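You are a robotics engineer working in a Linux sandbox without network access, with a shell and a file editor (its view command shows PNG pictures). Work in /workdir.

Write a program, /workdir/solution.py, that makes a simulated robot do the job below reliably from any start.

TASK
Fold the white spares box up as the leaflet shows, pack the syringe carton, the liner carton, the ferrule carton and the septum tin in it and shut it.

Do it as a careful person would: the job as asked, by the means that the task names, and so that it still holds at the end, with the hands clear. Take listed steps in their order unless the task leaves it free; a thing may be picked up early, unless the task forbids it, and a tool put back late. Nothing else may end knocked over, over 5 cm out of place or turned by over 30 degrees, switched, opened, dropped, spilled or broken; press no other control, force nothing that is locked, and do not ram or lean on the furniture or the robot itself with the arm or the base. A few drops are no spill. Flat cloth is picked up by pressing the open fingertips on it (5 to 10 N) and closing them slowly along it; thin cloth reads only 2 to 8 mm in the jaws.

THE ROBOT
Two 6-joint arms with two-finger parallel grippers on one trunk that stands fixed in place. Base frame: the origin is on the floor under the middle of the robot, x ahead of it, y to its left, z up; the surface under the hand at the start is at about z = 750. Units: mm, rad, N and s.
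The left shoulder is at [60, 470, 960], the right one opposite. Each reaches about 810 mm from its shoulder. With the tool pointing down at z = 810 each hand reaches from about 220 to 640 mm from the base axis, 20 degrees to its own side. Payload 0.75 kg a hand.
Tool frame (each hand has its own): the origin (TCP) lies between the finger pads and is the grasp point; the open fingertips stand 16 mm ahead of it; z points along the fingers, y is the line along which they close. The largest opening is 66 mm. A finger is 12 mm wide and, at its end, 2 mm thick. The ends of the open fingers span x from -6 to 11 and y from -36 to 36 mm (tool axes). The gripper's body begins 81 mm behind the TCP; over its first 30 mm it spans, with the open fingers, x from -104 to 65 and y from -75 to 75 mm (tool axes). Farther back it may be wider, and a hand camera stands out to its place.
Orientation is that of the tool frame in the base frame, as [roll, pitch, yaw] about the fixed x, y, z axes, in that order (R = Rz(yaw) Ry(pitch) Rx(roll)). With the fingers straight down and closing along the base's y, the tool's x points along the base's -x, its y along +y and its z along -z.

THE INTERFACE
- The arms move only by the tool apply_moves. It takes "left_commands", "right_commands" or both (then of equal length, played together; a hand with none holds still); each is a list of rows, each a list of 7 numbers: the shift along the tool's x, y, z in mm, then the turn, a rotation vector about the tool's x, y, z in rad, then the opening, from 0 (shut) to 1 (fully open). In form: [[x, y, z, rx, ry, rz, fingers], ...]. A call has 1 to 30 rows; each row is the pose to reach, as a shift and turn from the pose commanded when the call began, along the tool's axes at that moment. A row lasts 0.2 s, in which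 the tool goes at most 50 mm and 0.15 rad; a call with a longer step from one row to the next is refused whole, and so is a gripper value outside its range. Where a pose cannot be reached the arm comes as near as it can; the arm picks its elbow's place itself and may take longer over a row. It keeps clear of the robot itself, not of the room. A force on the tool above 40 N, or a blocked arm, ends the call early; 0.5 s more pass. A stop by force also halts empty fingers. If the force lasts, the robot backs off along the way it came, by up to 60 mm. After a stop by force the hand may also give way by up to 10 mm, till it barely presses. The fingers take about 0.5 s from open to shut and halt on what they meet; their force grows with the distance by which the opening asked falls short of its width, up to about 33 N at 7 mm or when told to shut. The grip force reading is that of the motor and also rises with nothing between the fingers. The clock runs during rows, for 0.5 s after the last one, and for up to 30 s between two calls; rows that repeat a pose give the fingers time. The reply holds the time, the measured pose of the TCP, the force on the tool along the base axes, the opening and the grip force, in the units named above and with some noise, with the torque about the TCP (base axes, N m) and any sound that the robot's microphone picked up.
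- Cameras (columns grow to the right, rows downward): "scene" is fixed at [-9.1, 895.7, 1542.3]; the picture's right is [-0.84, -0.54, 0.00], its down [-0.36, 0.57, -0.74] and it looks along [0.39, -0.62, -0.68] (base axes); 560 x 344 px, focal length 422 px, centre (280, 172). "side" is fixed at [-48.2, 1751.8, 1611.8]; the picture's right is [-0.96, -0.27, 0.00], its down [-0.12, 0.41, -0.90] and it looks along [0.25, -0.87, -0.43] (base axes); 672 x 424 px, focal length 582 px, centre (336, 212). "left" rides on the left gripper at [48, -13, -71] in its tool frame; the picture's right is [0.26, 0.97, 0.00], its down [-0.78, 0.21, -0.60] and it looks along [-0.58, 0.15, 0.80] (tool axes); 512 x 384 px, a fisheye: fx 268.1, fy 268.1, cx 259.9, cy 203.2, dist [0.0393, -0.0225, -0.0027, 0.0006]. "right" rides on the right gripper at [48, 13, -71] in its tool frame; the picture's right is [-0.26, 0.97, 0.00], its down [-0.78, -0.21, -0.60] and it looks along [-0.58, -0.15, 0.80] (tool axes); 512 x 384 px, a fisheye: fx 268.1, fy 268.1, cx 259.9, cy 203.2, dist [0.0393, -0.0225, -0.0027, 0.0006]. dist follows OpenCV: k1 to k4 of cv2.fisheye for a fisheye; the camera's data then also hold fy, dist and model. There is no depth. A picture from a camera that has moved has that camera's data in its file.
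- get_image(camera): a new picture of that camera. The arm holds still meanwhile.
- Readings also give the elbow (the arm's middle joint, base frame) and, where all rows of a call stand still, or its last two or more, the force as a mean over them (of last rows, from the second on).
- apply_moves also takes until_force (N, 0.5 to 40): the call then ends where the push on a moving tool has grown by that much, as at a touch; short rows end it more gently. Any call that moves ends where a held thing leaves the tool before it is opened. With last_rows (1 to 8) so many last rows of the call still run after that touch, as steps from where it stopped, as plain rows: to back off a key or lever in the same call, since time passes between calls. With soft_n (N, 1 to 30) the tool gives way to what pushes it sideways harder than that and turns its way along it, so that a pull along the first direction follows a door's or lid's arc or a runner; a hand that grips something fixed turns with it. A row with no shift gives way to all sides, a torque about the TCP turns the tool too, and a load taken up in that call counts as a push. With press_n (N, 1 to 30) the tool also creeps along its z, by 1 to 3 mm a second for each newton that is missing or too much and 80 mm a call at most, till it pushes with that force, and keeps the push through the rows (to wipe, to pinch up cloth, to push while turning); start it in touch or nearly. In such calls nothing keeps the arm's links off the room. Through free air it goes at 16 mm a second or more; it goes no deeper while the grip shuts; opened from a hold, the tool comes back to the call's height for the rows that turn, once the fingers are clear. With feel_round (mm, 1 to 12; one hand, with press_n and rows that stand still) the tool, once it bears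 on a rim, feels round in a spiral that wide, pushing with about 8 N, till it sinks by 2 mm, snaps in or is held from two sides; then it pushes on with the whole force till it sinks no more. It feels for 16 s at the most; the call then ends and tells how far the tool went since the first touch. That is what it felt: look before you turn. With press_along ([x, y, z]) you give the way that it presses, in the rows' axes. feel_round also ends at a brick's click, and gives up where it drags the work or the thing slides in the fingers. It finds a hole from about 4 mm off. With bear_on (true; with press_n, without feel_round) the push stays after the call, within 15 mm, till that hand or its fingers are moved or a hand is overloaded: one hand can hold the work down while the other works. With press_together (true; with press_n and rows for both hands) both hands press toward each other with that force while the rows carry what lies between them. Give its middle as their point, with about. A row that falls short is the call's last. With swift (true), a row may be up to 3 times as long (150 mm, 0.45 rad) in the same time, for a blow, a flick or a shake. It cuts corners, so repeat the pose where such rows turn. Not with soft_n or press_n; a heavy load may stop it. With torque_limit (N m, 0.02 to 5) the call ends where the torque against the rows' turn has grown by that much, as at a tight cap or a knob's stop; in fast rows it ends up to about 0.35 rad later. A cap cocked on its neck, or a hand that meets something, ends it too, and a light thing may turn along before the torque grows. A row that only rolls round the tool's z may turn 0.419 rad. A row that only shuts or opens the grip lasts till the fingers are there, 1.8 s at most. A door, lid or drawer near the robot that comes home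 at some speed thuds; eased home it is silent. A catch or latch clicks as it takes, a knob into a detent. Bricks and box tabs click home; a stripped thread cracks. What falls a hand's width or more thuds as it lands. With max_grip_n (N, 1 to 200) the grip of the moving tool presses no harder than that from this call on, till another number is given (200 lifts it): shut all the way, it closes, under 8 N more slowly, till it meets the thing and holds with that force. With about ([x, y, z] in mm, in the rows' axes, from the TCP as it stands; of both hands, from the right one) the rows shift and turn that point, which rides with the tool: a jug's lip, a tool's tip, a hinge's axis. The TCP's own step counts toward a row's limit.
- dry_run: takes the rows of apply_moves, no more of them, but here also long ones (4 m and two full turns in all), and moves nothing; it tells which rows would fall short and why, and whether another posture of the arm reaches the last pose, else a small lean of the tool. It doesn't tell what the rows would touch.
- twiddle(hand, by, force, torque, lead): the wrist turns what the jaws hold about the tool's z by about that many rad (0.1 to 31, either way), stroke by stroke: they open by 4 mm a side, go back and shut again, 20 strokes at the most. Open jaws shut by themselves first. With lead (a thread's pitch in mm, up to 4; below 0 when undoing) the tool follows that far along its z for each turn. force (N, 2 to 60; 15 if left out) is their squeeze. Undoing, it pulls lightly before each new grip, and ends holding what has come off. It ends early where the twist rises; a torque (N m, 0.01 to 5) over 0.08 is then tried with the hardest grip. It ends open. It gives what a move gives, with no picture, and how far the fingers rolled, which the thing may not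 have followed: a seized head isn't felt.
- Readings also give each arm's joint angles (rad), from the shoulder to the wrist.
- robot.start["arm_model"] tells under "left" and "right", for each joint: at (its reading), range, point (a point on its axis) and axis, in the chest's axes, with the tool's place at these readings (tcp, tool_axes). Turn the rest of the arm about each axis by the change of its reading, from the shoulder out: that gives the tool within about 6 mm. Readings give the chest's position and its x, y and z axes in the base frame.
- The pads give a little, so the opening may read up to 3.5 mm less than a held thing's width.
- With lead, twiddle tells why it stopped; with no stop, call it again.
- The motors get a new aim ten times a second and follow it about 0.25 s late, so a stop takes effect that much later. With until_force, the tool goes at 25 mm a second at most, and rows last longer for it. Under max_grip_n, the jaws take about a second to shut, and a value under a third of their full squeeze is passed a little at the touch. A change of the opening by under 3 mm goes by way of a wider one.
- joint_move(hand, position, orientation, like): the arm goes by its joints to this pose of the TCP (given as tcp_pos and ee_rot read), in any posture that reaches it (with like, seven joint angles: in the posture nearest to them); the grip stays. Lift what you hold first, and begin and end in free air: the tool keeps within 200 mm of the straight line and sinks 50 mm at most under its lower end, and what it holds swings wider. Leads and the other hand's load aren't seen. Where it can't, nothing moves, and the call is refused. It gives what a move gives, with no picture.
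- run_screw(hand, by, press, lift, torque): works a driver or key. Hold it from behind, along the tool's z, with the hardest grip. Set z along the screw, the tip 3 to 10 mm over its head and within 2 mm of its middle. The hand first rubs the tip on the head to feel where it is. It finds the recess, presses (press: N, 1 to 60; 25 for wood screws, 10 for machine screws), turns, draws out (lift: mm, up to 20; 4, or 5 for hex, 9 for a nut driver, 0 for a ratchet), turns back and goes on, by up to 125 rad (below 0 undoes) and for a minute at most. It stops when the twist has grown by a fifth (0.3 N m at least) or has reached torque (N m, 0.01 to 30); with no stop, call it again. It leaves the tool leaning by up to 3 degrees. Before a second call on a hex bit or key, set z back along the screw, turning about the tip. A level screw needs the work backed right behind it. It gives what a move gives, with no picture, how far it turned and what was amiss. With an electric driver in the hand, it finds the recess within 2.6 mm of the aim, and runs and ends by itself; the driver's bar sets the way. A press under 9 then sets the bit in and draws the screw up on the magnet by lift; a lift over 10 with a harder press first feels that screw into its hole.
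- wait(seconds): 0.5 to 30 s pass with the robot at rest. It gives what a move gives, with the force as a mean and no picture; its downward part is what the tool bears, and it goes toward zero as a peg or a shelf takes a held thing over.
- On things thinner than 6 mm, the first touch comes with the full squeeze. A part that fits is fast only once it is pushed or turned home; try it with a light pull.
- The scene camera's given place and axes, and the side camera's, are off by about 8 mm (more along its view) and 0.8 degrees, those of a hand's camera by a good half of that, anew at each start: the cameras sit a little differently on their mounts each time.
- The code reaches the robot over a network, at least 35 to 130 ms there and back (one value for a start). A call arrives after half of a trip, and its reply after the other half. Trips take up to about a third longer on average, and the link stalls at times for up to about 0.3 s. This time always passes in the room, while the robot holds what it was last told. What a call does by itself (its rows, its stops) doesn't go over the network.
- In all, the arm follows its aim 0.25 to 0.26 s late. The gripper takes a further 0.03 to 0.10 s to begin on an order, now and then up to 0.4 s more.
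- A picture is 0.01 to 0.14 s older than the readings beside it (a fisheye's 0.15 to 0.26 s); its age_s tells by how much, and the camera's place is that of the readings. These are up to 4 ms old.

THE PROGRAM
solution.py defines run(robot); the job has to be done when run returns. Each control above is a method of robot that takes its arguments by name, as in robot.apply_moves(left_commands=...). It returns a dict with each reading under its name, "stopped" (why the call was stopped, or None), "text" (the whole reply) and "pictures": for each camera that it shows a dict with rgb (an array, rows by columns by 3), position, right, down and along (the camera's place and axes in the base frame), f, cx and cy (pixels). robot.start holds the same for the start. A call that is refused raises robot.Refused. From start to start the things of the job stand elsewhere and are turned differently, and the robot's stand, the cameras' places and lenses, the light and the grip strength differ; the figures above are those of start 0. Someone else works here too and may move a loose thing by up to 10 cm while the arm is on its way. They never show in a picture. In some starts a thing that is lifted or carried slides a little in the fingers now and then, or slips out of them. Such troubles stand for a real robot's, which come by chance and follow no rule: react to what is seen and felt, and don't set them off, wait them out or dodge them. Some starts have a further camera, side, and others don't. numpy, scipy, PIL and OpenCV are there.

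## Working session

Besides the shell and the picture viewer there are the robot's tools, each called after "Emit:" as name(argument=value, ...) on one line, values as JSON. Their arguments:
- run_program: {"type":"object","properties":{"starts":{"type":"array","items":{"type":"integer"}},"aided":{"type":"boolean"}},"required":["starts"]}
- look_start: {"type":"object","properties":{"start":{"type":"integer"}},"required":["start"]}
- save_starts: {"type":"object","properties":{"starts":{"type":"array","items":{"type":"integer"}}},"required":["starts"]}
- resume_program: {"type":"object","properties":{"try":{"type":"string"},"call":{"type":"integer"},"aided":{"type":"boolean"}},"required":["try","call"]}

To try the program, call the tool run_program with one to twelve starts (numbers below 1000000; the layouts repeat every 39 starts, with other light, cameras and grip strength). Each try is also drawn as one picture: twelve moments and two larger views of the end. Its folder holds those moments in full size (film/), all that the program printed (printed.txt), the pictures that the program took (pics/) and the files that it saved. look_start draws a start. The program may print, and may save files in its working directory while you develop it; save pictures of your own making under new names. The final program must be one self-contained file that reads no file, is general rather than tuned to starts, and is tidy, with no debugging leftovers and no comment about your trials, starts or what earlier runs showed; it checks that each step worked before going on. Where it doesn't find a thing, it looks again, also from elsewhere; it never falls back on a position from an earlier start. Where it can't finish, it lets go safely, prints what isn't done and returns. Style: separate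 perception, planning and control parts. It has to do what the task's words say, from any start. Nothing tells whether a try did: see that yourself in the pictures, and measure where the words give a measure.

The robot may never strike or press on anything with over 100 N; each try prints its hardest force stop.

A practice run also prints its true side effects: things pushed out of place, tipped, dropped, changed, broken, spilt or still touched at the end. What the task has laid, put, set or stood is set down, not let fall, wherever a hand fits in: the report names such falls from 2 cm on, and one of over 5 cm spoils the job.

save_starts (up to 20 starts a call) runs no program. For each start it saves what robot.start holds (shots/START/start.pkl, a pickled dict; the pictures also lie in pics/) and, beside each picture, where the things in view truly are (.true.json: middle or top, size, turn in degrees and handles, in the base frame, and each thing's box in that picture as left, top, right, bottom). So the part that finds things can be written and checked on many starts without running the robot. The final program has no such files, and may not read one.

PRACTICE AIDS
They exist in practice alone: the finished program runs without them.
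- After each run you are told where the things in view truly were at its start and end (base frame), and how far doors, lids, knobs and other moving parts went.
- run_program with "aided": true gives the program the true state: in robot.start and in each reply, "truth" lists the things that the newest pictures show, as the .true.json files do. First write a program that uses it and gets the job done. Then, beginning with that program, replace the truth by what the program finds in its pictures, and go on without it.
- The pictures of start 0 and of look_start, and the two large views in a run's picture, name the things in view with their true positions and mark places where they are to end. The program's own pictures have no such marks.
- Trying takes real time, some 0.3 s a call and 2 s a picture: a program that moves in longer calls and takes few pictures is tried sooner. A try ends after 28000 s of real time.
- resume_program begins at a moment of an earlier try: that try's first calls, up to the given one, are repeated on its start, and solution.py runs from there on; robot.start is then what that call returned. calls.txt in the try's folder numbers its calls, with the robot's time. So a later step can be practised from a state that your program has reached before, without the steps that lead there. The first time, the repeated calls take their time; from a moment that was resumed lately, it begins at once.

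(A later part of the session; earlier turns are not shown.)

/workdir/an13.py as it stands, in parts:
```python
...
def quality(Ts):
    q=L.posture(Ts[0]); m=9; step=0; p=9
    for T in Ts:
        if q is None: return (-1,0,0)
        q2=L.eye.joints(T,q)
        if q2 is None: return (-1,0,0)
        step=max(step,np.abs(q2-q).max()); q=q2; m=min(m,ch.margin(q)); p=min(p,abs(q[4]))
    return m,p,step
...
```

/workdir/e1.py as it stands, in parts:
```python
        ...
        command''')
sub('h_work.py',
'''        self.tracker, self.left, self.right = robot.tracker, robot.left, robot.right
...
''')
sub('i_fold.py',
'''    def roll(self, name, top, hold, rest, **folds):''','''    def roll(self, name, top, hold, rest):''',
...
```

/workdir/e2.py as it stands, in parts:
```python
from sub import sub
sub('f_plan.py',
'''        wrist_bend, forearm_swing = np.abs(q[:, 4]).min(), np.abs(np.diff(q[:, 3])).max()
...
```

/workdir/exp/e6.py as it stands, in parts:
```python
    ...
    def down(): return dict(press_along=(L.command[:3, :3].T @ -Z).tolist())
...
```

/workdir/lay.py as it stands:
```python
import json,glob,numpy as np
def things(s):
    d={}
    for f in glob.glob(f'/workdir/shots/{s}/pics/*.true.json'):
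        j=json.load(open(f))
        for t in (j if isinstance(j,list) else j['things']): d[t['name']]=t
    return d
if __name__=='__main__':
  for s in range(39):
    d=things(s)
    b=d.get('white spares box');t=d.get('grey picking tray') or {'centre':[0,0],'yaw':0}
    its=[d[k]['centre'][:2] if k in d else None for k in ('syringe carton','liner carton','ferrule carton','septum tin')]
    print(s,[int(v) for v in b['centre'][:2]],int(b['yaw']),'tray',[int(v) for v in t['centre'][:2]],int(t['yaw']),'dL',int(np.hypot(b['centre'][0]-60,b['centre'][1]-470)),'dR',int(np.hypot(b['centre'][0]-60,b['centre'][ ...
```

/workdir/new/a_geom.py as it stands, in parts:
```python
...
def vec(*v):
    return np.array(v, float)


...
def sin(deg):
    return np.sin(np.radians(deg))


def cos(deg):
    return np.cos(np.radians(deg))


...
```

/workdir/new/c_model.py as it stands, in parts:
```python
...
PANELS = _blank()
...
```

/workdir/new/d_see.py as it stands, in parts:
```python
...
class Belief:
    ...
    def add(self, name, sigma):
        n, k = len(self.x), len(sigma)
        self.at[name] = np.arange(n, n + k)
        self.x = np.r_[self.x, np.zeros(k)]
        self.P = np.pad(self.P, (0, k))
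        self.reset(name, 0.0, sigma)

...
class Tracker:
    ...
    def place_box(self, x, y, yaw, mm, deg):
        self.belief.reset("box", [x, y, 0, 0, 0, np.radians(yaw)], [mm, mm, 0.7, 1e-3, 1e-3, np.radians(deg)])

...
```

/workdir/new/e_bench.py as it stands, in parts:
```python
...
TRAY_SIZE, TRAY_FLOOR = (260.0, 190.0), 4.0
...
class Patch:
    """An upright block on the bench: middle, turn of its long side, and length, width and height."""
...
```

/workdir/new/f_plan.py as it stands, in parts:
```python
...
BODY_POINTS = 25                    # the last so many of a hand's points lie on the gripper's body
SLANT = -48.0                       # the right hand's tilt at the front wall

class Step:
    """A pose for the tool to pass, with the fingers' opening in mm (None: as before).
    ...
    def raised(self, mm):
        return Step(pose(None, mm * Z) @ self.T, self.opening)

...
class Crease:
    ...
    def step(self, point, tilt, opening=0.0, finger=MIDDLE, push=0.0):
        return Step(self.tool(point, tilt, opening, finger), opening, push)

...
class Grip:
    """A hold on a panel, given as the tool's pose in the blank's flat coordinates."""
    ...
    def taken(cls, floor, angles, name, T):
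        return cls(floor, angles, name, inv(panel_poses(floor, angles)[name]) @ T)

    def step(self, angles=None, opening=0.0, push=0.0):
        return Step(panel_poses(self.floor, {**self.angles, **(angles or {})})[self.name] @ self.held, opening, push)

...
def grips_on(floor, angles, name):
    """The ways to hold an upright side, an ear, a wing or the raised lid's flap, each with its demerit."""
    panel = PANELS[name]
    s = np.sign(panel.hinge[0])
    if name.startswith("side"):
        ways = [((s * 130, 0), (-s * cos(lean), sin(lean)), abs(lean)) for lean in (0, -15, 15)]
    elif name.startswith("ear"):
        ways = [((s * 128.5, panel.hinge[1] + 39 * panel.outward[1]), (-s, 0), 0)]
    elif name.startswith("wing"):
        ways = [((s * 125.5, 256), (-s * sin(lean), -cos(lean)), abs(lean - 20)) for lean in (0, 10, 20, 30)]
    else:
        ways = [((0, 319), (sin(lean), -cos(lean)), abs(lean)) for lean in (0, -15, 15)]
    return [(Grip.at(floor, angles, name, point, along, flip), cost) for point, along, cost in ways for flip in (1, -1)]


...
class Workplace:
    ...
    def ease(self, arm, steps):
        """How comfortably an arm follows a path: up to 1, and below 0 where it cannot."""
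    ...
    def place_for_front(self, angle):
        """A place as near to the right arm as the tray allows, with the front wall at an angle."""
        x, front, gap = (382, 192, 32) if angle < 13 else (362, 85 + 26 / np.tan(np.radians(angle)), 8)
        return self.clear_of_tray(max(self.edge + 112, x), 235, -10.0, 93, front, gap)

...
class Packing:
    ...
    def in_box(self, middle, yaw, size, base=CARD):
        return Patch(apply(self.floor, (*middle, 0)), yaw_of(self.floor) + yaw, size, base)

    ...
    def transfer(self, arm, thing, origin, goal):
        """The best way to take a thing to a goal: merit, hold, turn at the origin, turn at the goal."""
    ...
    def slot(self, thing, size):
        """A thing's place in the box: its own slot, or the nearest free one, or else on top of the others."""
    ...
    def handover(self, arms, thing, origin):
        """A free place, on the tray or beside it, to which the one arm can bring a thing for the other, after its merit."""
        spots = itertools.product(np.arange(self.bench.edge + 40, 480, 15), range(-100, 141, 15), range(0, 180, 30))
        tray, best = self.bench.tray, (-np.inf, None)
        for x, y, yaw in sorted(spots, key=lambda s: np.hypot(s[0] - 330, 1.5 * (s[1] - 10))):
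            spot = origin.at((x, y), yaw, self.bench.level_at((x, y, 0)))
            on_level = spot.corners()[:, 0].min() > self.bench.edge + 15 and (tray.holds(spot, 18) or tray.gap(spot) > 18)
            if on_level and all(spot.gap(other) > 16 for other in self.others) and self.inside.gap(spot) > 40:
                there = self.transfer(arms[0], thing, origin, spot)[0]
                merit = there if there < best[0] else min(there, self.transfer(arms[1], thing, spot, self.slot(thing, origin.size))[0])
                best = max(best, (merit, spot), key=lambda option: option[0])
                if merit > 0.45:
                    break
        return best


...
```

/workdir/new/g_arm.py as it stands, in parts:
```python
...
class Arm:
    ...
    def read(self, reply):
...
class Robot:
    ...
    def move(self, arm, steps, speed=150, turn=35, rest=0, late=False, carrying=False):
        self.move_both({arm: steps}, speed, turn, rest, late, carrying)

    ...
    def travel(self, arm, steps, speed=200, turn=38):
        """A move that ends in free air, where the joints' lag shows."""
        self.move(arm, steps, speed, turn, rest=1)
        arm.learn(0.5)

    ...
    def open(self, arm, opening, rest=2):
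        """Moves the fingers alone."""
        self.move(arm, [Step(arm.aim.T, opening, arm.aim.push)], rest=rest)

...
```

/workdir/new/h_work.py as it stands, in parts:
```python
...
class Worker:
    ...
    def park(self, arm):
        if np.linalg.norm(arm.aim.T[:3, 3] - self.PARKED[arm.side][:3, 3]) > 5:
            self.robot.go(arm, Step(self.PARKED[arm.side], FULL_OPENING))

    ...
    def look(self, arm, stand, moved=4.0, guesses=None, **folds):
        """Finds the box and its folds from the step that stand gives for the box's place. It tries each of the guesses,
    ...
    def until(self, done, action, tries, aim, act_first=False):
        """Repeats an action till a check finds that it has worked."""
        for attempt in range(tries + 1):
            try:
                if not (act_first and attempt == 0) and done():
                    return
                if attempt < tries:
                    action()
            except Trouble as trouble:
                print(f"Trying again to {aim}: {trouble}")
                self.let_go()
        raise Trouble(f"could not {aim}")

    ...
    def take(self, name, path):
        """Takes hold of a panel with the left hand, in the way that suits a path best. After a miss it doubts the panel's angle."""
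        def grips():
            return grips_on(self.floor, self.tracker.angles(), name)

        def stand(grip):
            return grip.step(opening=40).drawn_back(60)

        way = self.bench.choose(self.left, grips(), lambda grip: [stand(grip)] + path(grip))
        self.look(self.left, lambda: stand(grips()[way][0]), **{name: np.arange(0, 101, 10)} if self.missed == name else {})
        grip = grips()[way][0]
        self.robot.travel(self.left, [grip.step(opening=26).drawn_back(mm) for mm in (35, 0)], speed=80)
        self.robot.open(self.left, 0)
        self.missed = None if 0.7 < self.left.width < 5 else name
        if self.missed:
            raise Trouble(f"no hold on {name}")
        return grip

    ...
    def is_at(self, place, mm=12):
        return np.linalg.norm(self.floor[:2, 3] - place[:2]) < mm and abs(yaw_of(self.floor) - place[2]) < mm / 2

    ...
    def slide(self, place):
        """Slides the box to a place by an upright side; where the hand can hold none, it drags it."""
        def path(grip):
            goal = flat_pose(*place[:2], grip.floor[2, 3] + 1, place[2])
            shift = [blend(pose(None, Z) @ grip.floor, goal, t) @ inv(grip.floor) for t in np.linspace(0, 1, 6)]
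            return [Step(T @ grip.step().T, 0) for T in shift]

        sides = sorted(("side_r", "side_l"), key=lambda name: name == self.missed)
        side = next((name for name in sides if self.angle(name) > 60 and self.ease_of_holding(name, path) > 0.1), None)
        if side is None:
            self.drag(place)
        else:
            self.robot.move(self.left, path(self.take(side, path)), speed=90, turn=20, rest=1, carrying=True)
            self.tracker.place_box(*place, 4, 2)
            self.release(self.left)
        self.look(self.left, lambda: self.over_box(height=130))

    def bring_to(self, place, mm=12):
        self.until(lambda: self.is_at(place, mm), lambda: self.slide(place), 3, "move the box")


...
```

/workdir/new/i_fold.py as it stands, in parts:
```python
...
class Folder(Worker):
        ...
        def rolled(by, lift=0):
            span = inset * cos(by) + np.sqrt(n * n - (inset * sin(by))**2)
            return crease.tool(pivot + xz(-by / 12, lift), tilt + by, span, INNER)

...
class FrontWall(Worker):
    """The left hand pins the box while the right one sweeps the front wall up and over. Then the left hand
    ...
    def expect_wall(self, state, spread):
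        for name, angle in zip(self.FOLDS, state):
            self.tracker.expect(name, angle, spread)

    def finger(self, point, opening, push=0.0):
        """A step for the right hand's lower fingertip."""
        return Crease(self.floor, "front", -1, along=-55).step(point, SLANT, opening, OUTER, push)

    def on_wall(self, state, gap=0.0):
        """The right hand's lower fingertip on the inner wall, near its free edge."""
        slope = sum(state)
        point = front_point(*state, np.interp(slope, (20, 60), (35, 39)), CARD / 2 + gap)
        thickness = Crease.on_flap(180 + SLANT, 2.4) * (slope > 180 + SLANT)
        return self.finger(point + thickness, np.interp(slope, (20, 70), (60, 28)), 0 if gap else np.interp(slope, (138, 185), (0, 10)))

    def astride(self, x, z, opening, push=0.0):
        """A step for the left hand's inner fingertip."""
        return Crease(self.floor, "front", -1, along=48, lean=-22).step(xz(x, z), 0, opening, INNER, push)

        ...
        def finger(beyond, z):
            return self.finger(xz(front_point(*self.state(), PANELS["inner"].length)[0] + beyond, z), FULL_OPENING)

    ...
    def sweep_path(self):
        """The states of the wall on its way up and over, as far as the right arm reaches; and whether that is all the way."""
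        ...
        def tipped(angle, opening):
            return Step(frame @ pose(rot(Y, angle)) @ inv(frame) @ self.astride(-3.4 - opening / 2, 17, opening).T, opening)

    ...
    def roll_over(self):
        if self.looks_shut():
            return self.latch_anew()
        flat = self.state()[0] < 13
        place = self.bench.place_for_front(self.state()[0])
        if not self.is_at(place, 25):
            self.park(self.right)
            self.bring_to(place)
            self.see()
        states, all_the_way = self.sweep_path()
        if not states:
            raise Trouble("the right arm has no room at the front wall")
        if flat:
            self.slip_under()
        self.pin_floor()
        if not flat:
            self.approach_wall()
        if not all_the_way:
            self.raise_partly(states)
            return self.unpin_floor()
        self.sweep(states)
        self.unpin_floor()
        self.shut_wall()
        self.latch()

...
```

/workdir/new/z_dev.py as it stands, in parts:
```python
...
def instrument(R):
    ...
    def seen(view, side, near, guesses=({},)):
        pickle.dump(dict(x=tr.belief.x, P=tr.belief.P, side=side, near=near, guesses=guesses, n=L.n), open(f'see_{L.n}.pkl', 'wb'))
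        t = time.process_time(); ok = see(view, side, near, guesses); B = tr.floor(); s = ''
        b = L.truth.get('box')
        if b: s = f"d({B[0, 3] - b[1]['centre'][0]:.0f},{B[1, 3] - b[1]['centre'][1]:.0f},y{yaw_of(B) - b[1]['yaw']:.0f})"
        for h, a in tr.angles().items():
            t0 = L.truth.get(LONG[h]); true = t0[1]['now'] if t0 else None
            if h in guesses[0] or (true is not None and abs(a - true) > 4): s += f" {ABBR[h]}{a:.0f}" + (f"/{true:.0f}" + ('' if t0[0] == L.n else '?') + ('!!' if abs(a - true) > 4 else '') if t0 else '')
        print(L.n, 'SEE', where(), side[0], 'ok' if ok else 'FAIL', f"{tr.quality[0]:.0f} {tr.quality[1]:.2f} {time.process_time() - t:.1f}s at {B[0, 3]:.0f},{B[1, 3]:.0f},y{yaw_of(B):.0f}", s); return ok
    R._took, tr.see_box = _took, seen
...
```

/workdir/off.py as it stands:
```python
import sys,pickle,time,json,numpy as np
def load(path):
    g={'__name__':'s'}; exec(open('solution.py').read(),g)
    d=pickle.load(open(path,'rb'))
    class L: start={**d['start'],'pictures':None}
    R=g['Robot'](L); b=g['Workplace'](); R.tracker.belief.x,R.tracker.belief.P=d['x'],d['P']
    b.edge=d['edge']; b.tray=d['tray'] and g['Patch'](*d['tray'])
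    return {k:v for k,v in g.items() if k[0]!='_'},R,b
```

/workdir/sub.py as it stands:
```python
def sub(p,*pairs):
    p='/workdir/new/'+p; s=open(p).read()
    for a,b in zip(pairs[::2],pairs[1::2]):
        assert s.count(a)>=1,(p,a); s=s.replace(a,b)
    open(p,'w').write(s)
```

```bash
cd /workdir; cat > e3.py <<'EOF'
from sub import sub
sub('f_plan.py',
'''    """The ways to hold an upright side, an ear, a wing or the raised lid's flap, each with its demerit."""
    panel = PANELS[name]
''','''    """The ways to hold an upright side, an ear, a wing or the raised lid's flap, each with its demerit.
    A side that is pulled outward stays so; the hand therefore holds it a little more upright than it stands."""
    angles = {**angles, **{side: min(angles[side] + 4, 86) for side in SIDES if angles[side] < 86}}
    panel = PANELS[name]
''',
'''SLANT = -48.0 ''','''SIDES = ("side_r", "side_l")
SLANT = -48.0 ''')
sub('h_work.py','''sorted(("side_r", "side_l"), key''','''sorted(SIDES, key''')
sub('i_fold.py',
'''        if not self.is_at(place, 25):
            self.park(self.right)
            self.bring_to(place)
''','''        if not self.is_at(place, 25 if flat or self.sweep_path()[1] else 10):
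            self.park(self.right)
            self.bring_to(place, 10)
''')
EOF
python3 e3.py; cat new/[a-y]_*.py > /tmp/final.py; python3 - <<'EOF'
import re,ast
src=open('/tmp/final.py').read(); t=ast.parse(src)
names=set()
for n in ast.walk(t):
    if isinstance(n,(ast.FunctionDef,ast.ClassDef)): names.add(n.name)
    if isinstance(n,ast.Attribute) and isinstance(n.ctx,ast.Store): names.add(n.attr)
    if isinstance(n,ast.Name) and isinstance(n.ctx,ast.Store): names.add(n.id)
    if isinstance(n,ast.arg): names.add(n.arg)
    if isinstance(n,ast.alias): names.add(n.asname or n.name)
loads={n.id for n in ast.walk(t) if isinstance(n,ast.Name) and isinstance(n.ctx,ast.Load)}|{n.attr for n in ast.walk(t) if isinstance(n,ast.Attribute) and isinstance(n.ctx,ast.Load)}
print('unused',names-loads); print('lines',src.count('\n'),'longest',max(map(len,src.split('\n'))), sum(len(l)>130 for l in src.split('\n')))
EOF
sed -n 1,40p new/a_geom.py; cat new/k_pack.py
```

```text
unused {'_', 'run', 'quality', '__getitem__'}
lines 2469 longest 148 17
import collections
import itertools
import re
from contextlib import suppress

import numpy as np
import cv2
from scipy import ndimage
from scipy.optimize import least_squares
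from scipy.spatial.transform import Rotation


class Trouble(Exception):
    """A step that cannot go on as planned."""


# =====================================================================================
# Geometry: poses are 4 x 4 matrices, lengths are in mm, angles in degrees unless noted
# =====================================================================================

X, Y, Z = np.eye(3)


def vec(*v):
    return np.array(v, float)


def unit(v):
    v = np.asarray(v, float)
    return v / np.linalg.norm(v)


def sin(deg):
    return np.sin(np.radians(deg))


def cos(deg):
    return np.cos(np.radians(deg))




# =====================================================================================
# Control: packing
# =====================================================================================

class Packer(Worker):
    """The left hand lays the things into the box; the right hand brings it those that lie out of its reach."""

    WHOLE = 3.5     # a thing that is seen whole fits its outline within so many mm

    def __init__(self, robot, bench):
        super().__init__(robot, bench)
        self.places = {}

    def plan(self, thing):
        return Packing(self.bench, self.tracker.poses(), [patch for other, patch in self.places.items() if other is not thing])

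    def is_in_box(self, thing):
        return thing in self.places and self.plan(thing).inside.holds(self.places[thing], -4)

    def survey(self, thing):
        """Looks for a thing, at first on the tray and then all over the bench, and notes where the others lie."""
        spots = [self.bench.tray.middle + shift for shift in ((0, 0), (-40, 70), (40, -70), (70, 40), (-50, -110))]
        spots += [self.floor[:2, 3], (430, 60), (330, 120), (470, 250), (330, 380), (430, -200), (330, -330)]
        self.places.pop(thing, None)
        misfits = dict.fromkeys(self.places, self.WHOLE)
        for count, (x, y) in enumerate(spots):
            arm = self.left if y > 0 else self.right
            stands = [Step(tool_pose((max(x - 30, 290), y, z), -Z, Y), FULL_OPENING) for z in (1000, 960, 930)]
            self.park(self.left if arm is self.right else self.right)
            self.robot.go(arm, next((stand for stand in stands if self.bench.ease(arm, [stand]) > 0.1), stands[-1]))
            shot = self.robot.shot(arm)
            for other in THINGS:
                fit = find_thing(shot, other, self.bench)
                if fit and fit[1] < misfits.get(other, np.inf):
                    self.places[other], misfits[other] = fit
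            if misfits.get(thing, np.inf) < self.WHOLE + count and (len(self.places) == len(THINGS) or count > 1):
                return
        if thing not in self.places:
            raise Trouble(f"the {thing.name} was not found")

    def locate(self, arm, thing, hold, turn):
        """Looks at a thing from above the hold on it, from several places if need be, till all of it is seen."""
        fits = []
        for height, aside in ((70, 20), (100, 45), (60, 0), (130, 20)):
            before = self.places[thing]
            above = hold.step(before, turn, FULL_OPENING).raised(height)
            stand = Step(above.T @ pose(None, aside * X), FULL_OPENING)
            self.robot.go(arm, stand if self.bench.ease(arm, [stand]) > 0 else above)
            fit = find_thing(self.robot.shot(arm), thing, self.bench)
            if fit:
                fit[0].yaw = before.yaw + (0 if thing.is_round else wrap(fit[0].yaw - before.yaw, 180))
                fits.append(fit)
                self.places[thing] = min(fits, key=lambda fit: fit[1])[0]
                if fit[1] < self.WHOLE:
                    return
        if not fits:
            del self.places[thing]
            raise Trouble(f"the {thing.name} is no longer where it was")

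    def pick(self, arm, thing, hold, turn):
        """Takes a thing up; False if it was found to lie otherwise than planned for."""
        robot, planned = self.robot, self.places[thing]
        self.locate(arm, thing, hold, turn)
        now = self.places[thing]
        if np.linalg.norm(now.middle - planned.middle) > 20 or abs(now.yaw - planned.yaw) > 12 or np.any(now.size != planned.size):
            return False
        around = hold.around(now, turn, 7)
        robot.travel(arm, [around.raised(mm) for mm in (45, 28)], speed=120)
        robot.move(arm, [around], speed=50, rest=1)
        robot.open(arm, 0)
        if abs(arm.width + 1.5 - hold.width) > 4:
            raise Trouble(f"no hold on the {thing.name}")
        arm.load = apply(inv(around.T), now.outline(False))
        robot.move(arm, [Step(around.T, 0).raised(34)], speed=90)
        return True

    def set_down(self, arm, hold, turn, place):
        self.robot.travel(arm, [hold.step(place, turn, 0).raised(mm) for mm in (arm.aim.T[2, 3] - hold.step(place, turn, 0).T[2, 3], 24)], speed=70)
        self.robot.move(arm, [Step(hold.step(place, turn, 0).T, 0, 3)], speed=30, rest=1)
        arm.load = None
        self.robot.open(arm, hold.width + 5)
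        self.robot.move(arm, [Step(arm.aim.T, hold.width + 5).raised(mm) for mm in (24, 75)], speed=90)

    def transfer(self, arm, thing, goal):
        """Takes a thing to the place that goal gives. Should that go wrong with the thing in hand, it is put back."""
        origin = self.places[thing]
        merit, hold, taking, setting = self.plan(thing).transfer(arm, thing, origin, goal())
        if merit < -0.5:
            raise Trouble(f"the {arm.side} arm cannot get at the {thing.name}")
        self.park(self.right if arm is self.left else self.left)
        if not self.pick(arm, thing, hold, taking):
            return False
        try:
            if arm is self.left:
                self.look(arm, lambda: hold.step(goal(), setting, 0).raised(68))
            else:
                self.robot.go(arm, hold.step(goal(), setting, 0).raised(40))
            self.set_down(arm, hold, setting, goal())
        except Trouble:
            self.put_back(arm, thing, hold, taking)
            raise
        self.places[thing] = goal()
        return True

    def put_back(self, arm, thing, hold, turn):
        try:
            if arm.load is not None and arm.width > hold.width - 8:
                self.robot.go(arm, hold.step(self.places[thing], turn, 0).raised(40))
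                self.set_down(arm, hold, turn, self.places[thing])
            else:
                self.places.pop(thing)
        finally:
            arm.load = None

    def lay_in(self, thing):
        def slot():
            return self.plan(thing).slot(thing, self.places[thing].size)

        for _ in range(5):
            if thing not in self.places:
                self.survey(thing)
            if self.is_in_box(thing):
                return
            plan, origin = self.plan(thing), self.places[thing]
            direct = plan.transfer(self.left, thing, origin, slot())[0]
            is_handy = direct > 0.25 or origin.middle[1] > 130
            merit, spot = (direct, None) if is_handy else plan.handover((self.right, self.left), thing, origin)
            if merit > max(direct, -0.4):
                self.transfer(self.right, thing, lambda: spot)
            elif self.transfer(self.left, thing, slot):
                return

    def see_inside(self):
        """Looks into the box, a second time from elsewhere if a thing that was laid there does not show."""
        unseen = {thing for thing in THINGS if self.is_in_box(thing)}
        for point, along in (((0, 0, 150), (-0.3, 0, -1)), ((-30, 30, 190), (-0.1, -0.1, -1))):
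            self.look(self.left, lambda: self.in_box(point, along, Y))
            shot = self.robot.shot(self.left)
            for thing in THINGS:
                fit = find_thing(shot, thing, self.bench)
                if fit and self.plan(thing).inside.distance(fit[0].corners()).min() < 0:
                    self.places[thing] = fit[0]
                    unseen.discard(thing)
            if not unseen:
                return
        for thing in unseen:
            del self.places[thing]

    def pack(self):
        def packed(thing):
            self.see_inside()
            return self.is_in_box(thing)

        def distance(thing):
            return np.linalg.norm(self.places[thing].middle - self.left.chain.shoulder[:2]) if thing in self.places else np.inf

        self.until(lambda: self.places, lambda: self.survey(THINGS[0]), 2, "find the things to pack")
        for thing in sorted(THINGS, key=distance):
            with suppress(Trouble):     # it may be easier once the others are out of the way
                self.until(lambda: packed(thing), lambda: self.lay_in(thing), 3, f"pack the {thing.name}", act_first=True)
        for thing in THINGS:
            if not self.is_in_box(thing):
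                self.until(lambda: packed(thing), lambda: self.lay_in(thing), 4, f"pack the {thing.name}")
```

```bash
cd /workdir; awk 'length>130 {print FILENAME":"FNR": "$0}' new/[a-y]_*.py; grep -n quality new/*.py | cut -c1-80; sed -n 1,12p new/c_model.py; sed -n 1,8p new/d_see.py; sed -n 1,8p new/e_bench.py; grep -n "#" new/[a-y]_*.py | grep -v "# ====" | cut -c1-170
```

```text
new/d_see.py:232:             across, along = np.float32(cos(angle)) * gy - np.float32(sin(angle)) * gx, np.float32(cos(angle)) * gx + np.float32(sin(angle)) * gy
new/d_see.py:233:             line = np.abs(cv2.filter2D(across, -1, stroke / stroke.sum())) - cv2.filter2D(np.abs(along), -1, stroke / stroke.sum())
new/d_see.py:378:             scores.append(strength[direction, middle[..., 1].clip(0, view.height - 1), middle[..., 0].clip(0, view.width - 1)].sum(0))
new/d_see.py:480:             g, ok = (cv2.warpAffine(v.astype(np.float32), level, (580, 420), borderValue=0) for v in (grey, clear & (rough < 0.06)))
new/e_bench.py:93:         out = np.maximum(np.abs(u * cos(yaw) + v * sin(yaw)) - TRAY_SIZE[0] / 2, np.abs(v * cos(yaw) - u * sin(yaw)) - TRAY_SIZE[1] / 2)
new/e_bench.py:128:         whole = np.vstack([p for p, others in parts if np.linalg.norm(others - points.mean(0), axis=1).max() < 0.8 * thing.size[0]] + [px])
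new/f_plan.py:278:         fingers = [(k * x, s * (step.opening / 2 + y), TIP - back) for back, y, x in self.FINGER for k in (-1, 0, 1) for s in (-1, 1)]
new/f_plan.py:324:                 merit = there if there < best[0] else min(there, self.transfer(arms[1], thing, spot, self.slot(thing, origin.size))[0])
new/h_work.py:87:         """Takes hold of a panel with the left hand, in the way that suits a path best. After a miss it doubts the panel's angle."""
new/i_fold.py:55:         robot.move(arm, [Step(rolled(by), shut, push) for by in (1, 2.5, 4.5, 7, 10, 14, *np.arange(roll, 16, -5)[::-1])], turn=28)
new/i_fold.py:170:         return self.finger(point + thickness, np.interp(slope, (20, 70), (60, 28)), 0 if gap else np.interp(slope, (138, 185), (0, 10)))
new/i_fold.py:256:         robot.move(left, [self.astride(-27, 19, 32), self.astride(-16, 17, 20), self.astride(-6.5, 18, 6)], speed=20, rest=3, late=True)
new/i_fold.py:286:         self.robot.move(self.left, [tipped(0, 6), tipped(10, 6), tipped(10, 14), tipped(0, 14), tipped(0, 11.5)], speed=10, turn=12, rest=2)
new/j_lid.py:51:             grip = Grip.taken(self.floor, {**self.tracker.angles(), "back": 0, "lid": 0, "flap": 90 + self.FORK_TILT}, "flap", arm.aim.T)
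new/j_lid.py:186:         self.look(self.left, lambda: self.in_box((0, -20, 215), -Z, Y) if is_open else self.in_box((-105, -130, 140), (0.1, 0.45, -1), Y),
new/k_pack.py:67:         if np.linalg.norm(now.middle - planned.middle) > 20 or abs(now.yaw - planned.yaw) > 12 or np.any(now.size != planned.size):
new/k_pack.py:80:         self.robot.travel(arm, [hold.step(place, turn, 0).raised(mm) for mm in (arm.aim.T[2, 3] - hold.step(place, turn, 0).T[2, 3], 24)], speed=70)
new/d_see.py:266:        self.quality = (0.0, 0.0)
new/d_see.py:424:        self.quality = best[:2]
new/z_dev.py:55:        print(L.n, 'SEE', where(), side[0], 'ok' if ok else 'FAI


# =====================================================================================
# The box: panels of the blank in the floor's frame (x to its right, y to its back, z up)
# =====================================================================================

TABLE_Z = 750.0
CARD = 2.9          # thickness of the card


class Panel:
    def __init__(self, parent, outline, hinge=None, outward=None):


# =====================================================================================
# Perception: one Gaussian belief over the arms' errors, the box's place and its folds
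# =====================================================================================

class Belief:
    def __init__(self):


# =====================================================================================
# Perception of the bench: its near edge, the tray and the things to pack
# =====================================================================================

TRAY_SIZE, TRAY_FLOOR = (260.0, 190.0), 4.0
TIN_LID = 5.0       # only so much of the tin's height is red
new/a_geom.py:18:# Geometry: poses are 4 x 4 matrices, lengths are in mm, angles in degrees unless noted
new/b_kin.py:4:# Kinematics of one arm
new/b_kin.py:8:TIP = 16.0          # the fingertips' place along the tool's z
new/c_model.py:4:# The box: panels of the blank in the floor's frame (x to its right, y to its back, z up)
new/c_model.py:8:CARD = 2.9          # thickness of the card
new/d_see.py:4:# Perception: one Gaussian belief over the arms' errors, the box's place and its folds
new/d_see.py:268:    # ---- state
new/d_see.py:297:    # ---- measurements
new/e_bench.py:4:# Perception of the bench: its near edge, the tray and the things to pack
new/e_bench.py:8:TIN_LID = 5.0       # only so much of the tin's height is red
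new/f_plan.py:4:# Planning: the tool's paths, and places for the box that both arms can work at
new/f_plan.py:7:TIP_MIDDLE = 2.6                    # the middle of the fingertips along the tool's x
new/f_plan.py:8:INNER, MIDDLE, OUTER = -1, 0, 1     # which fingertip a point is meant for
new/f_plan.py:9:DECK_X, DECK_Z = 192.0, 822.0       # front and top of the robot's own deck
new/f_plan.py:10:FREE_DEPTH = 372.0                  # from the bench's near edge to the leaflet and the glassware
new/f_plan.py:11:BODY_POINTS = 25                    # the last so many of a hand's points lie on the gripper's body
new/f_plan.py:13:SLANT = -48.0                       # the right hand's tilt at the front wall
new/g_arm.py:4:# Control: true poses become rows, with the joints' lag and the wanted push allowed for
new/g_arm.py:10:    GIVE = vec(0, 1 / 520e3, 1 / 450e3, 0, 0, 0)    # rad per N mm
new/g_arm.py:18:        self.load = None        # the outline of what it carries, in the tool's frame
new/h_work.py:4:# Control: looking, moving the box about, and trying again
new/h_work.py:15:        self.missed = None      # the panel on which the fingers last shut in vain
new/i_fold.py:4:# Control: folding
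new/i_fold.py:10:    RAISED = 19.5       # from this angle on a fingertip fits under a flap's edge
new/i_fold.py:11:    FORK_TILT = -14     # leaning away from the crease keeps the fingers from wedging on a low flap
new/i_fold.py:148:    LOW_ENOUGH = 53.0       # the height of a fingertip on the inner wall when the ears lie nearly flat
new/j_lid.py:48:            if arm.width > 3.3:     # too loose a hold to lift by, but a flap that stands steeper gives a better one
new/k_pack.py:4:# Control: packing
new/k_pack.py:10:    WHOLE = 3.5     # a thing that is seen whole fits its outline within so many mm
new/k_pack.py:161:            with suppress(Trouble):     # it may be easier once the others are out of the way
new/y_job.py:4:# The job
```

```bash
cd /workdir; cp -r new new_bak6; sed -n 478,481p new/d_see.py; sed -n 91,94p new/e_bench.py; sed -n 126,129p new/e_bench.py; cat > e4.py <<'EOF'
from sub import sub
sub('a_geom.py','import collections\n','''"""Folds the white spares box from its flat blank, packs the three cartons and the tin in it and shuts it.

The file has four parts: models (geometry, arms, box), perception, planning and control. The job is at its end.
"""
import collections
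''')
sub('d_see.py',
'''            across, along = np.float32(cos(angle)) * gy - np.float32(sin(angle)) * gx, np.float32(cos(angle)) * gx + np.float32(sin(angle)) * gy
            line = np.abs(cv2.filter2D(across, -1, stroke / stroke.sum())) - cv2.filter2D(np.abs(along), -1, stroke / stroke.sum())
''','''            c, s, stroke = np.float32(cos(angle)), np.float32(sin(angle)), stroke / stroke.sum()
            across, along = c * gy - s * gx, c * gx + s * gy
            line = np.abs(cv2.filter2D(across, -1, stroke)) - cv2.filter2D(np.abs(along), -1, stroke)
''',
'''            scores.append(strength[direction, middle[..., 1].clip(0, view.height - 1), middle[..., 0].clip(0, view.width - 1)].sum(0))
''','''            rows, columns = middle[..., 1].clip(0, view.height - 1), middle[..., 0].clip(0, view.width - 1)
            scores.append(strength[direction, rows, columns].sum(0))
''',
'''            g, ok = (cv2.warpAffine(v.astype(np.float32), level, (580, 420), borderValue=0) for v in''',
'''            g, ok = (cv2.warpAffine(v.astype(np.float32), level, (580, 420), borderValue=0)
                     for v in''',
'''        self.quality = (0.0, 0.0)
''','',
'''        self.quality = best[:2]
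''','')
sub('e_bench.py',
'''- TRAY_SIZE[0] / 2, np.abs(v * cos(yaw)''','''- TRAY_SIZE[0] / 2,
                         np.abs(v * cos(yaw)''',
'''        whole = np.vstack([p for p, others in parts if np.linalg.norm(others - points.mean(0), axis=1).max() < 0.8 * thing.size[0]] + [px])
''','''        near = [p for p, others in parts if np.linalg.norm(others - points.mean(0), axis=1).max() < 0.8 * thing.size[0]]
        whole = np.vstack(near + [px])
''')
sub('f_plan.py',
'''TIP - back) for back, y, x in self.FINGER for k''','''TIP - back)
                   for back, y, x in self.FINGER for k''',
'''                there = self.transfer(arms[0], thing, origin, spot)[0]
                merit = there if there < best[0] else min(there, self.transfer(arms[1], thing, spot, self.slot(thing, origin.size))[0])
''','''                merit = self.transfer(arms[0], thing, origin, spot)[0]
                if merit >= best[0]:
                    merit = min(merit, self.transfer(arms[1], thing, spot, self.slot(thing, origin.size))[0])
''')
sub('h_work.py','''path best. After a miss''','''path best.
        After a miss''',
'''        self.look(self.left, lambda: stand(grips()[way][0]), **{name: np.arange(0, 101, 10)} if self.missed == name else {})
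''','''        doubts = {name: np.arange(0, 101, 10)} if self.missed == name else {}
        self.look(self.left, lambda: stand(grips()[way][0]), **doubts)
''')
sub('i_fold.py',
'''        robot.move(arm, [Step(rolled(by), shut, push) for by in (1, 2.5, 4.5, 7, 10, 14, *np.arange(roll, 16, -5)[::-1])], turn=28)
''','''        turns = (1, 2.5, 4.5, 7, 10, 14, *np.arange(roll, 16, -5)[::-1])
        robot.move(arm, [Step(rolled(by), shut, push) for by in turns], turn=28)
''',
'''        return self.finger(point + thickness, np.interp(slope, (20, 70), (60, 28)), 0 if gap else np.interp(slope, (138, 185), (0, 10)))
''','''        push = 0 if gap else np.interp(slope, (138, 185), (0, 10))
        return self.finger(point + thickness, np.interp(slope, (20, 70), (60, 28)), push)
''',
'''        robot.move(left, [self.astride(-27, 19, 32), self.astride(-16, 17, 20), self.astride(-6.5, 18, 6)], speed=20, rest=3, late=True)
''','''        shutting = [self.astride(-27, 19, 32), self.astride(-16, 17, 20), self.astride(-6.5, 18, 6)]
        robot.move(left, shutting, speed=20, rest=3, late=True)
''',
'''        self.robot.move(self.left, [tipped(0, 6), tipped(10, 6), tipped(10, 14), tipped(0, 14), tipped(0, 11.5)], speed=10, turn=12, rest=2)
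''','''        rocking = [tipped(0, 6), tipped(10, 6), tipped(10, 14), tipped(0, 14), tipped(0, 11.5)]
        self.robot.move(self.left, rocking, speed=10, turn=12, rest=2)
''')
sub('j_lid.py',
'''            grip = Grip.taken(self.floor, {**self.tracker.angles(), "back": 0, "lid": 0, "flap": 90 + self.FORK_TILT}, "flap", arm.aim.T)
''','''            forked = {**self.tracker.angles(), "back": 0, "lid": 0, "flap": 90 + self.FORK_TILT}
            grip = Grip.taken(self.floor, forked, "flap", arm.aim.T)
''',
'''        self.look(self.left, lambda: self.in_box((0, -20, 215), -Z, Y) if is_open else self.in_box((-105, -130, 140), (0.1, 0.45, -1), Y),
                  8.0, guesses)
''','''        point, along = ((0, -20, 215), -Z) if is_open else ((-105, -130, 140), (0.1, 0.45, -1))
        self.look(self.left, lambda: self.in_box(point, along, Y), 8.0, guesses)
''')
sub('k_pack.py',
'''        if np.linalg.norm(now.middle - planned.middle) > 20 or abs(now.yaw - planned.yaw) > 12 or np.any(now.size != planned.size):
''','''        has_moved = np.linalg.norm(now.middle - planned.middle) > 20 or abs(now.yaw - planned.yaw) > 12
        if has_moved or np.any(now.size != planned.size):
''',
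'''        self.robot.travel(arm, [hold.step(place, turn, 0).raised(mm) for mm in (arm.aim.T[2, 3] - hold.step(place, turn, 0).T[2, 3], 24)], speed=70)
        self.robot.move(arm, [Step(hold.step(place, turn, 0).T, 0, 3)], speed=30, rest=1)
''','''        down = hold.step(place, turn, 0)
        self.robot.travel(arm, [down.raised(mm) for mm in (arm.aim.T[2, 3] - down.T[2, 3], 24)], speed=70)
        self.robot.move(arm, [Step(down.T, 0, 3)], speed=30, rest=1)
''')
sub('y_job.py','''        except Trouble as trouble:
''','''        except Exception as trouble:    # whatever went wrong, the hands have to let go
''')
sub('z_dev.py','''{tr.quality[0]:.0f} {tr.quality[1]:.2f} ''','')
EOF
python3 e4.py; ./mk; (timeout 200 python3 mock.py 313 | tail -3) & (timeout 100 python3 pk.py 1 36 | cut -c1-150); wait; cat mock.py | head -30; ls *.py | tr '\n' ' '
```

```text
            level = cv2.getRotationMatrix2D((290, 210), -yaw, 1.0)
            score = 0
            g, ok = (cv2.warpAffine(v.astype(np.float32), level, (580, 420), borderValue=0) for v in (grey, clear & (rough < 0.06)))
            for axis in (0, 1):
    best = (-np.inf,)
    for yaw in np.arange(0, 180, 2.0):
        out = np.maximum(np.abs(u * cos(yaw) + v * sin(yaw)) - TRAY_SIZE[0] / 2, np.abs(v * cos(yaw) - u * sin(yaw)) - TRAY_SIZE[1] / 2)
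        rim = (-np.sign(out) * (np.abs(out) < 16)).astype(np.float32)
    fits = []
    for px, points in parts[:3]:
        whole = np.vstack([p for p, others in parts if np.linalg.norm(others - points.mean(0), axis=1).max() < 0.8 * thing.size[0]] + [px])
        length, width, height = thing.size
ok
1 [411. 225.  -5.]  | syri -0.44 H0.85 | line -2.00 H0.80 | ferr -2.00 H0.90 | sept -2.00 H1.00 2s
36 [412. 225.  -5.]  | ferr 0.80 | sept 0.80 | line -2.00 H0.80 | syri -2.00 H0.48 1s
mock 313 edge 275 831 s 388 calls
"""Kinematic smoke test: python3 mock.py START"""
import sys, os, pickle, copy, json, glob
import numpy as np
sys.path.insert(0, '/workdir'); from lay import things
S = int(sys.argv[1]); os.makedirs(f'/tmp/mock_start{S}', exist_ok=True); os.chdir(f'/tmp/mock_start{S}')
g = {'__name__': 'sol'}; exec(compile(open('/workdir/solution.py').read(), 'solution.py', 'exec'), g)
Rotation = g['Rotation']; st = pickle.load(open(f'/workdir/shots/{S % 39}/start.pkl', 'rb')); TH = things(S % 39)
class Mock:
    class Refused(Exception): pass
    def __init__(s):
        s.start = st; s.ch = {h: g['Chain'](st, h) for h in ('left', 'right')}
        s.q = {h: np.array(st[h + '_joint angles'])[g['Chain'].USED] for h in s.ch}; s.w = {h: 66. for h in s.ch}; s.t = 0; s.n = 0
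        st['truth'] = list(TH.values())
    def reply(s):
        s.n += 1; r = {'stopped': None, 'text': '', 'clock': s.t, 'truth': list(TH.values()), 'pictures': st['pictures']}
        for h in s.ch:
            T = s.ch[h].forward(s.q[h])
            r.update({h + '_tcp_pos': T[:3, 3].tolist(), h + '_ee_rot': Rotation.from_matrix(T[:3, :3]).as_euler('xyz').tolist(), h + '_joint angles': np.insert(s.q[h], 2, 0).tolist(),
                      h + '_grip_width': max(s.w[h], 2.0), h + '_gripper_force': 10. * (s.w[h] < 2), h + '_wrist_force': [0, 0, 0], h + '_wrist_torque': [0, 0, 0]})
        return r
    def apply_moves(s, **a):
        for h in s.ch:
            rows = a.get(h + '_commands'); T0 = s.ch[h].forward(s.q[h]); assert rows is None or 1 <= len(rows) <= 30
            for r in rows or []:
                q = s.ch[h].inverse(T0 @ g['from_six'](np.array(r[:6])), s.q[h]); assert q is not None
                if np.abs(q - s.q[h]).max() > 0.6: print('MOCK big joint step', h, (q - s.q[h]).round(2), q.round(2), file=sys.stderr)
                s.q[h] = q; s.w[h] = r[6] * 66
        s.t += 0.5 + 0.2 * max(len(a.get(h + '_commands') or []) for h in s.ch); return s.reply()
    def joint_move(s, hand, position, orientation, like):
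        s.q[hand] = s.ch[hand].inverse(g['pose'](Rotation.from_euler('xyz', orientation).as_matrix(), position), np.array(like)[g['Chain'].USED]); s.t += 3; return s.reply()
an1.py an10.py an11.py an12.py an13.py an14.py an15.py an16.py an17.py an2.py an3.py an4.py an5.py an6.py an7.py an8.py an9.py dev.py devp.py dv.py e1.py e2.py e3.py e4.py ed1.py ed2.py ed3.py ed4.py ed5.py f19.py fit0.py fix.py fr.py ft.py geo.py lay.py lim.py mock.py mock_more.py off.py ortho.py p37.py pk.py q1.py q2.py res89.py s1.py s2.py s3.py s4.py sd.py solution.py sub.py summ.py sw.py t1.py t2.py t3.py t4.py t5.py t6.py MOCK r syr [336.   5.]; MOCK l syr [413. 189.]; MOCK r lin [336.   5.]; MOCK l lin [387. 236.]; MOCK r fer [336.   5.]; MOCK l fer [423. 278.]; MOCK r sep [336.   5.]; MOCK l sep [468. 235.]; MOCK ease 1.0
```

```bash
cd /workdir; tail -2 /tmp/mock_start313/more.txt | cut -c1-100; for d in runs/095_* runs/096_*; do echo $d $(grep STATE $d/more.txt | tail -1) $(stat -c %y $d/state_cameras.pkl | cut -c12-19) $(stat -c %y $d/log.pkl | cut -c12-19); done; cat new/[a-y]_*.py > solution.py; python3 -m py_compile solution.py; cp solution.py final_A.py; grep -c truth solution.py
```

```text
STATE shut call 461 831s cpu 12 real 11
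DONE
runs/095_start313 STATE tray call 19 40s cpu 6 real 61 13:01:04 13:13:13
runs/095_start314 STATE tray call 19 42s cpu 7 real 70 13:01:45 13:11:20
runs/095_start321 STATE shut call 563 1220s cpu 109 real 2067 13:01:42 13:36:09
runs/095_start323 STATE shut call 533 1208s cpu 111 real 1886 13:01:02 13:32:28
runs/095_start326 STATE shut call 515 1105s cpu 73 real 1797 13:02:24 13:32:22
runs/095_start328 STATE shut call 533 1158s cpu 121 real 1987 13:01:01 13:34:07
runs/095_start339 STATE shut call 549 1214s cpu 142 real 1928 13:02:25 13:34:33
runs/095_start341 STATE shut call 617 1319s cpu 104 real 2002 13:01:04 13:34:26
runs/095_start348 STATE ears call 243 448s cpu 42 real 740 13:01:43 13:27:25
runs/095_start349 STATE shut call 536 1142s cpu 101 real 1999 13:01:46 13:35:05
runs/096_start313 STATE front call 291 586s cpu 61 real 875 13:48:57 14:03:32
runs/096_start314 STATE front call 247 474s cpu 41 real 768 13:48:19 14:01:06
runs/096_start321 STATE front call 222 449s cpu 36 real 693 13:48:19 13:59:52
runs/096_start326 STATE front call 248 494s cpu 35 real 716 13:48:58 14:00:55
runs/096_start339 STATE front call 330 670s cpu 75 real 1073 13:48:20 14:06:12
runs/096_start348 STATE front call 432 817s cpu 85 real 1285 13:48:17 14:09:42
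0
```

```bash
cd /workdir; cat f19.py | head -30; cat > s5.py <<'EOF'
from off import *
from lay import things
g,R,b=load('runs/095_start341/state_ears.pkl'); globals().update(g)
E={5:224,8:275,10:224,15:224,20:180,23:275,25:180,26:224,28:180,30:180,35:275,38:180,**{int(k):v for k,v in json.load(open('edges.json')).items()}}
size=b.tray.size; F=FrontWall(R,b)
for s in range(39):
    t=things(s).get('grey picking tray')
    if not t: print(s,'none'); continue
    b.edge=E[s]; b.tray=Patch(t['centre'][:2],t['yaw']+90,size); out=''
    for a in (0,25,33,40):
        p=b.place_for_front(a); R.tracker.place_box(*p,1,1); F.expect_wall((a,1,1),1)
        st,all_=F.sweep_path()
        e=min(b.ease(R.right,[F.on_wall(vec(*x))]) for x in F.RISING+F.BENDING if x[0]>a)
        out+=f" | {p[0]:.0f},{p[1]:.0f} {'ALL' if all_ else st[-1][0] if st else None} {e:.2f}"
        if all_: break
    if out.count('|')>1: print(s,b.edge,np.round(t['centre'][:2]),round(t['yaw']),out)
EOF
python3 s5.py
```

```text
import sys,pickle,numpy as np
sys.path.insert(0,'/workdir'); from lay import things
g={'__name__':'s'}; exec(open('solution.py').read(),g); globals().update({k:v for k,v in g.items() if k[0]!='_'})
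d=pickle.load(open('runs/094_start331/state_ears.pkl','rb'))
class L: start={**d['start'],'pictures':None}
R=Robot(L); b=Workplace(); R.tracker.belief.x,R.tracker.belief.P=d['x'],d['P']; b.edge,b.tray=d['edge'],Patch(*d['tray']); F=FrontWall(R,b)
print(b.edge,b.tray.middle,b.tray.yaw)
for front,gap,states in ((192,32,F.RISING[:4]),(192,12,F.RISING[:4]),(122,8,F.RISING[3:]+F.BENDING),(104,8,F.RISING[3:]+F.BENDING)):
  print('front',front,gap)
  for yaw in (-10,-20,-30,-40):
    row=''
    for x in (340,355,370,385,400):
        p=b.clear_of_tray(x,235,yaw,93,front,gap); R.tracker.place_box(*p,1,1)
        st=[F.on_wall(np.array(s)) for s in states]+([F.finger(xz(120,5),66)] if front>150 else [])
        row+=f"  ({x},{p[1]:.0f}) {min(b.ease(R.right,[s]) for s in st):5.2f}"
    print(yaw,row)
4 223 [ 397. -100.] -31  | 382,289 70.0 -2.00 | 362,235 ALL 0.61
5 224 [ 474. -102.] -14  | 382,281 70.0 -2.00 | 362,235 ALL 0.61
6 180 [385. -44.] 50  | 382,335 55.0 -2.00 | 362,261 70.0 -0.03 | 362,245 ALL 0.41
7 180 [417. -46.] 99  | 382,293 70.0 -2.00 | 362,235 ALL 0.61
11 227 [ 431. -109.] 61  | 382,263 70.0 -2.00 | 362,235 ALL 0.61
12 none
15 224 [ 451. -132.] 142  | 382,267 70.0 -2.00 | 362,235 ALL 0.61
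16 180 [347.   1.] -101  | 382,321 70.0 -2.00 | 362,249 ALL 0.32
17 264 [ 494. -103.] 154  | 382,283 70.0 -2.00 | 376,235 ALL 0.49
18 none
19 224 [470.  14.] -17  | 382,401 None -2.00 | 362,327 70.0 -2.00 | 362,311 70.0 -2.00 | 362,303 70.0 -2.00
26 224 [ 388. -114.] -175  | 382,259 70.0 -0.37 | 362,235 ALL 0.61
27 227 [ 462. -119.] -27  | 382,279 70.0 -2.00 | 362,235 ALL 0.61
31 227 [452. -79.] -41  | 382,307 70.0 -2.00 | 362,235 ALL 0.61
32 none
36 277 [481. -57.] -138  | 389,337 55.0 -2.00 | 389,263 70.0 -2.00 | 389,249 70.0 -0.01 | 389,241 ALL 0.23
```

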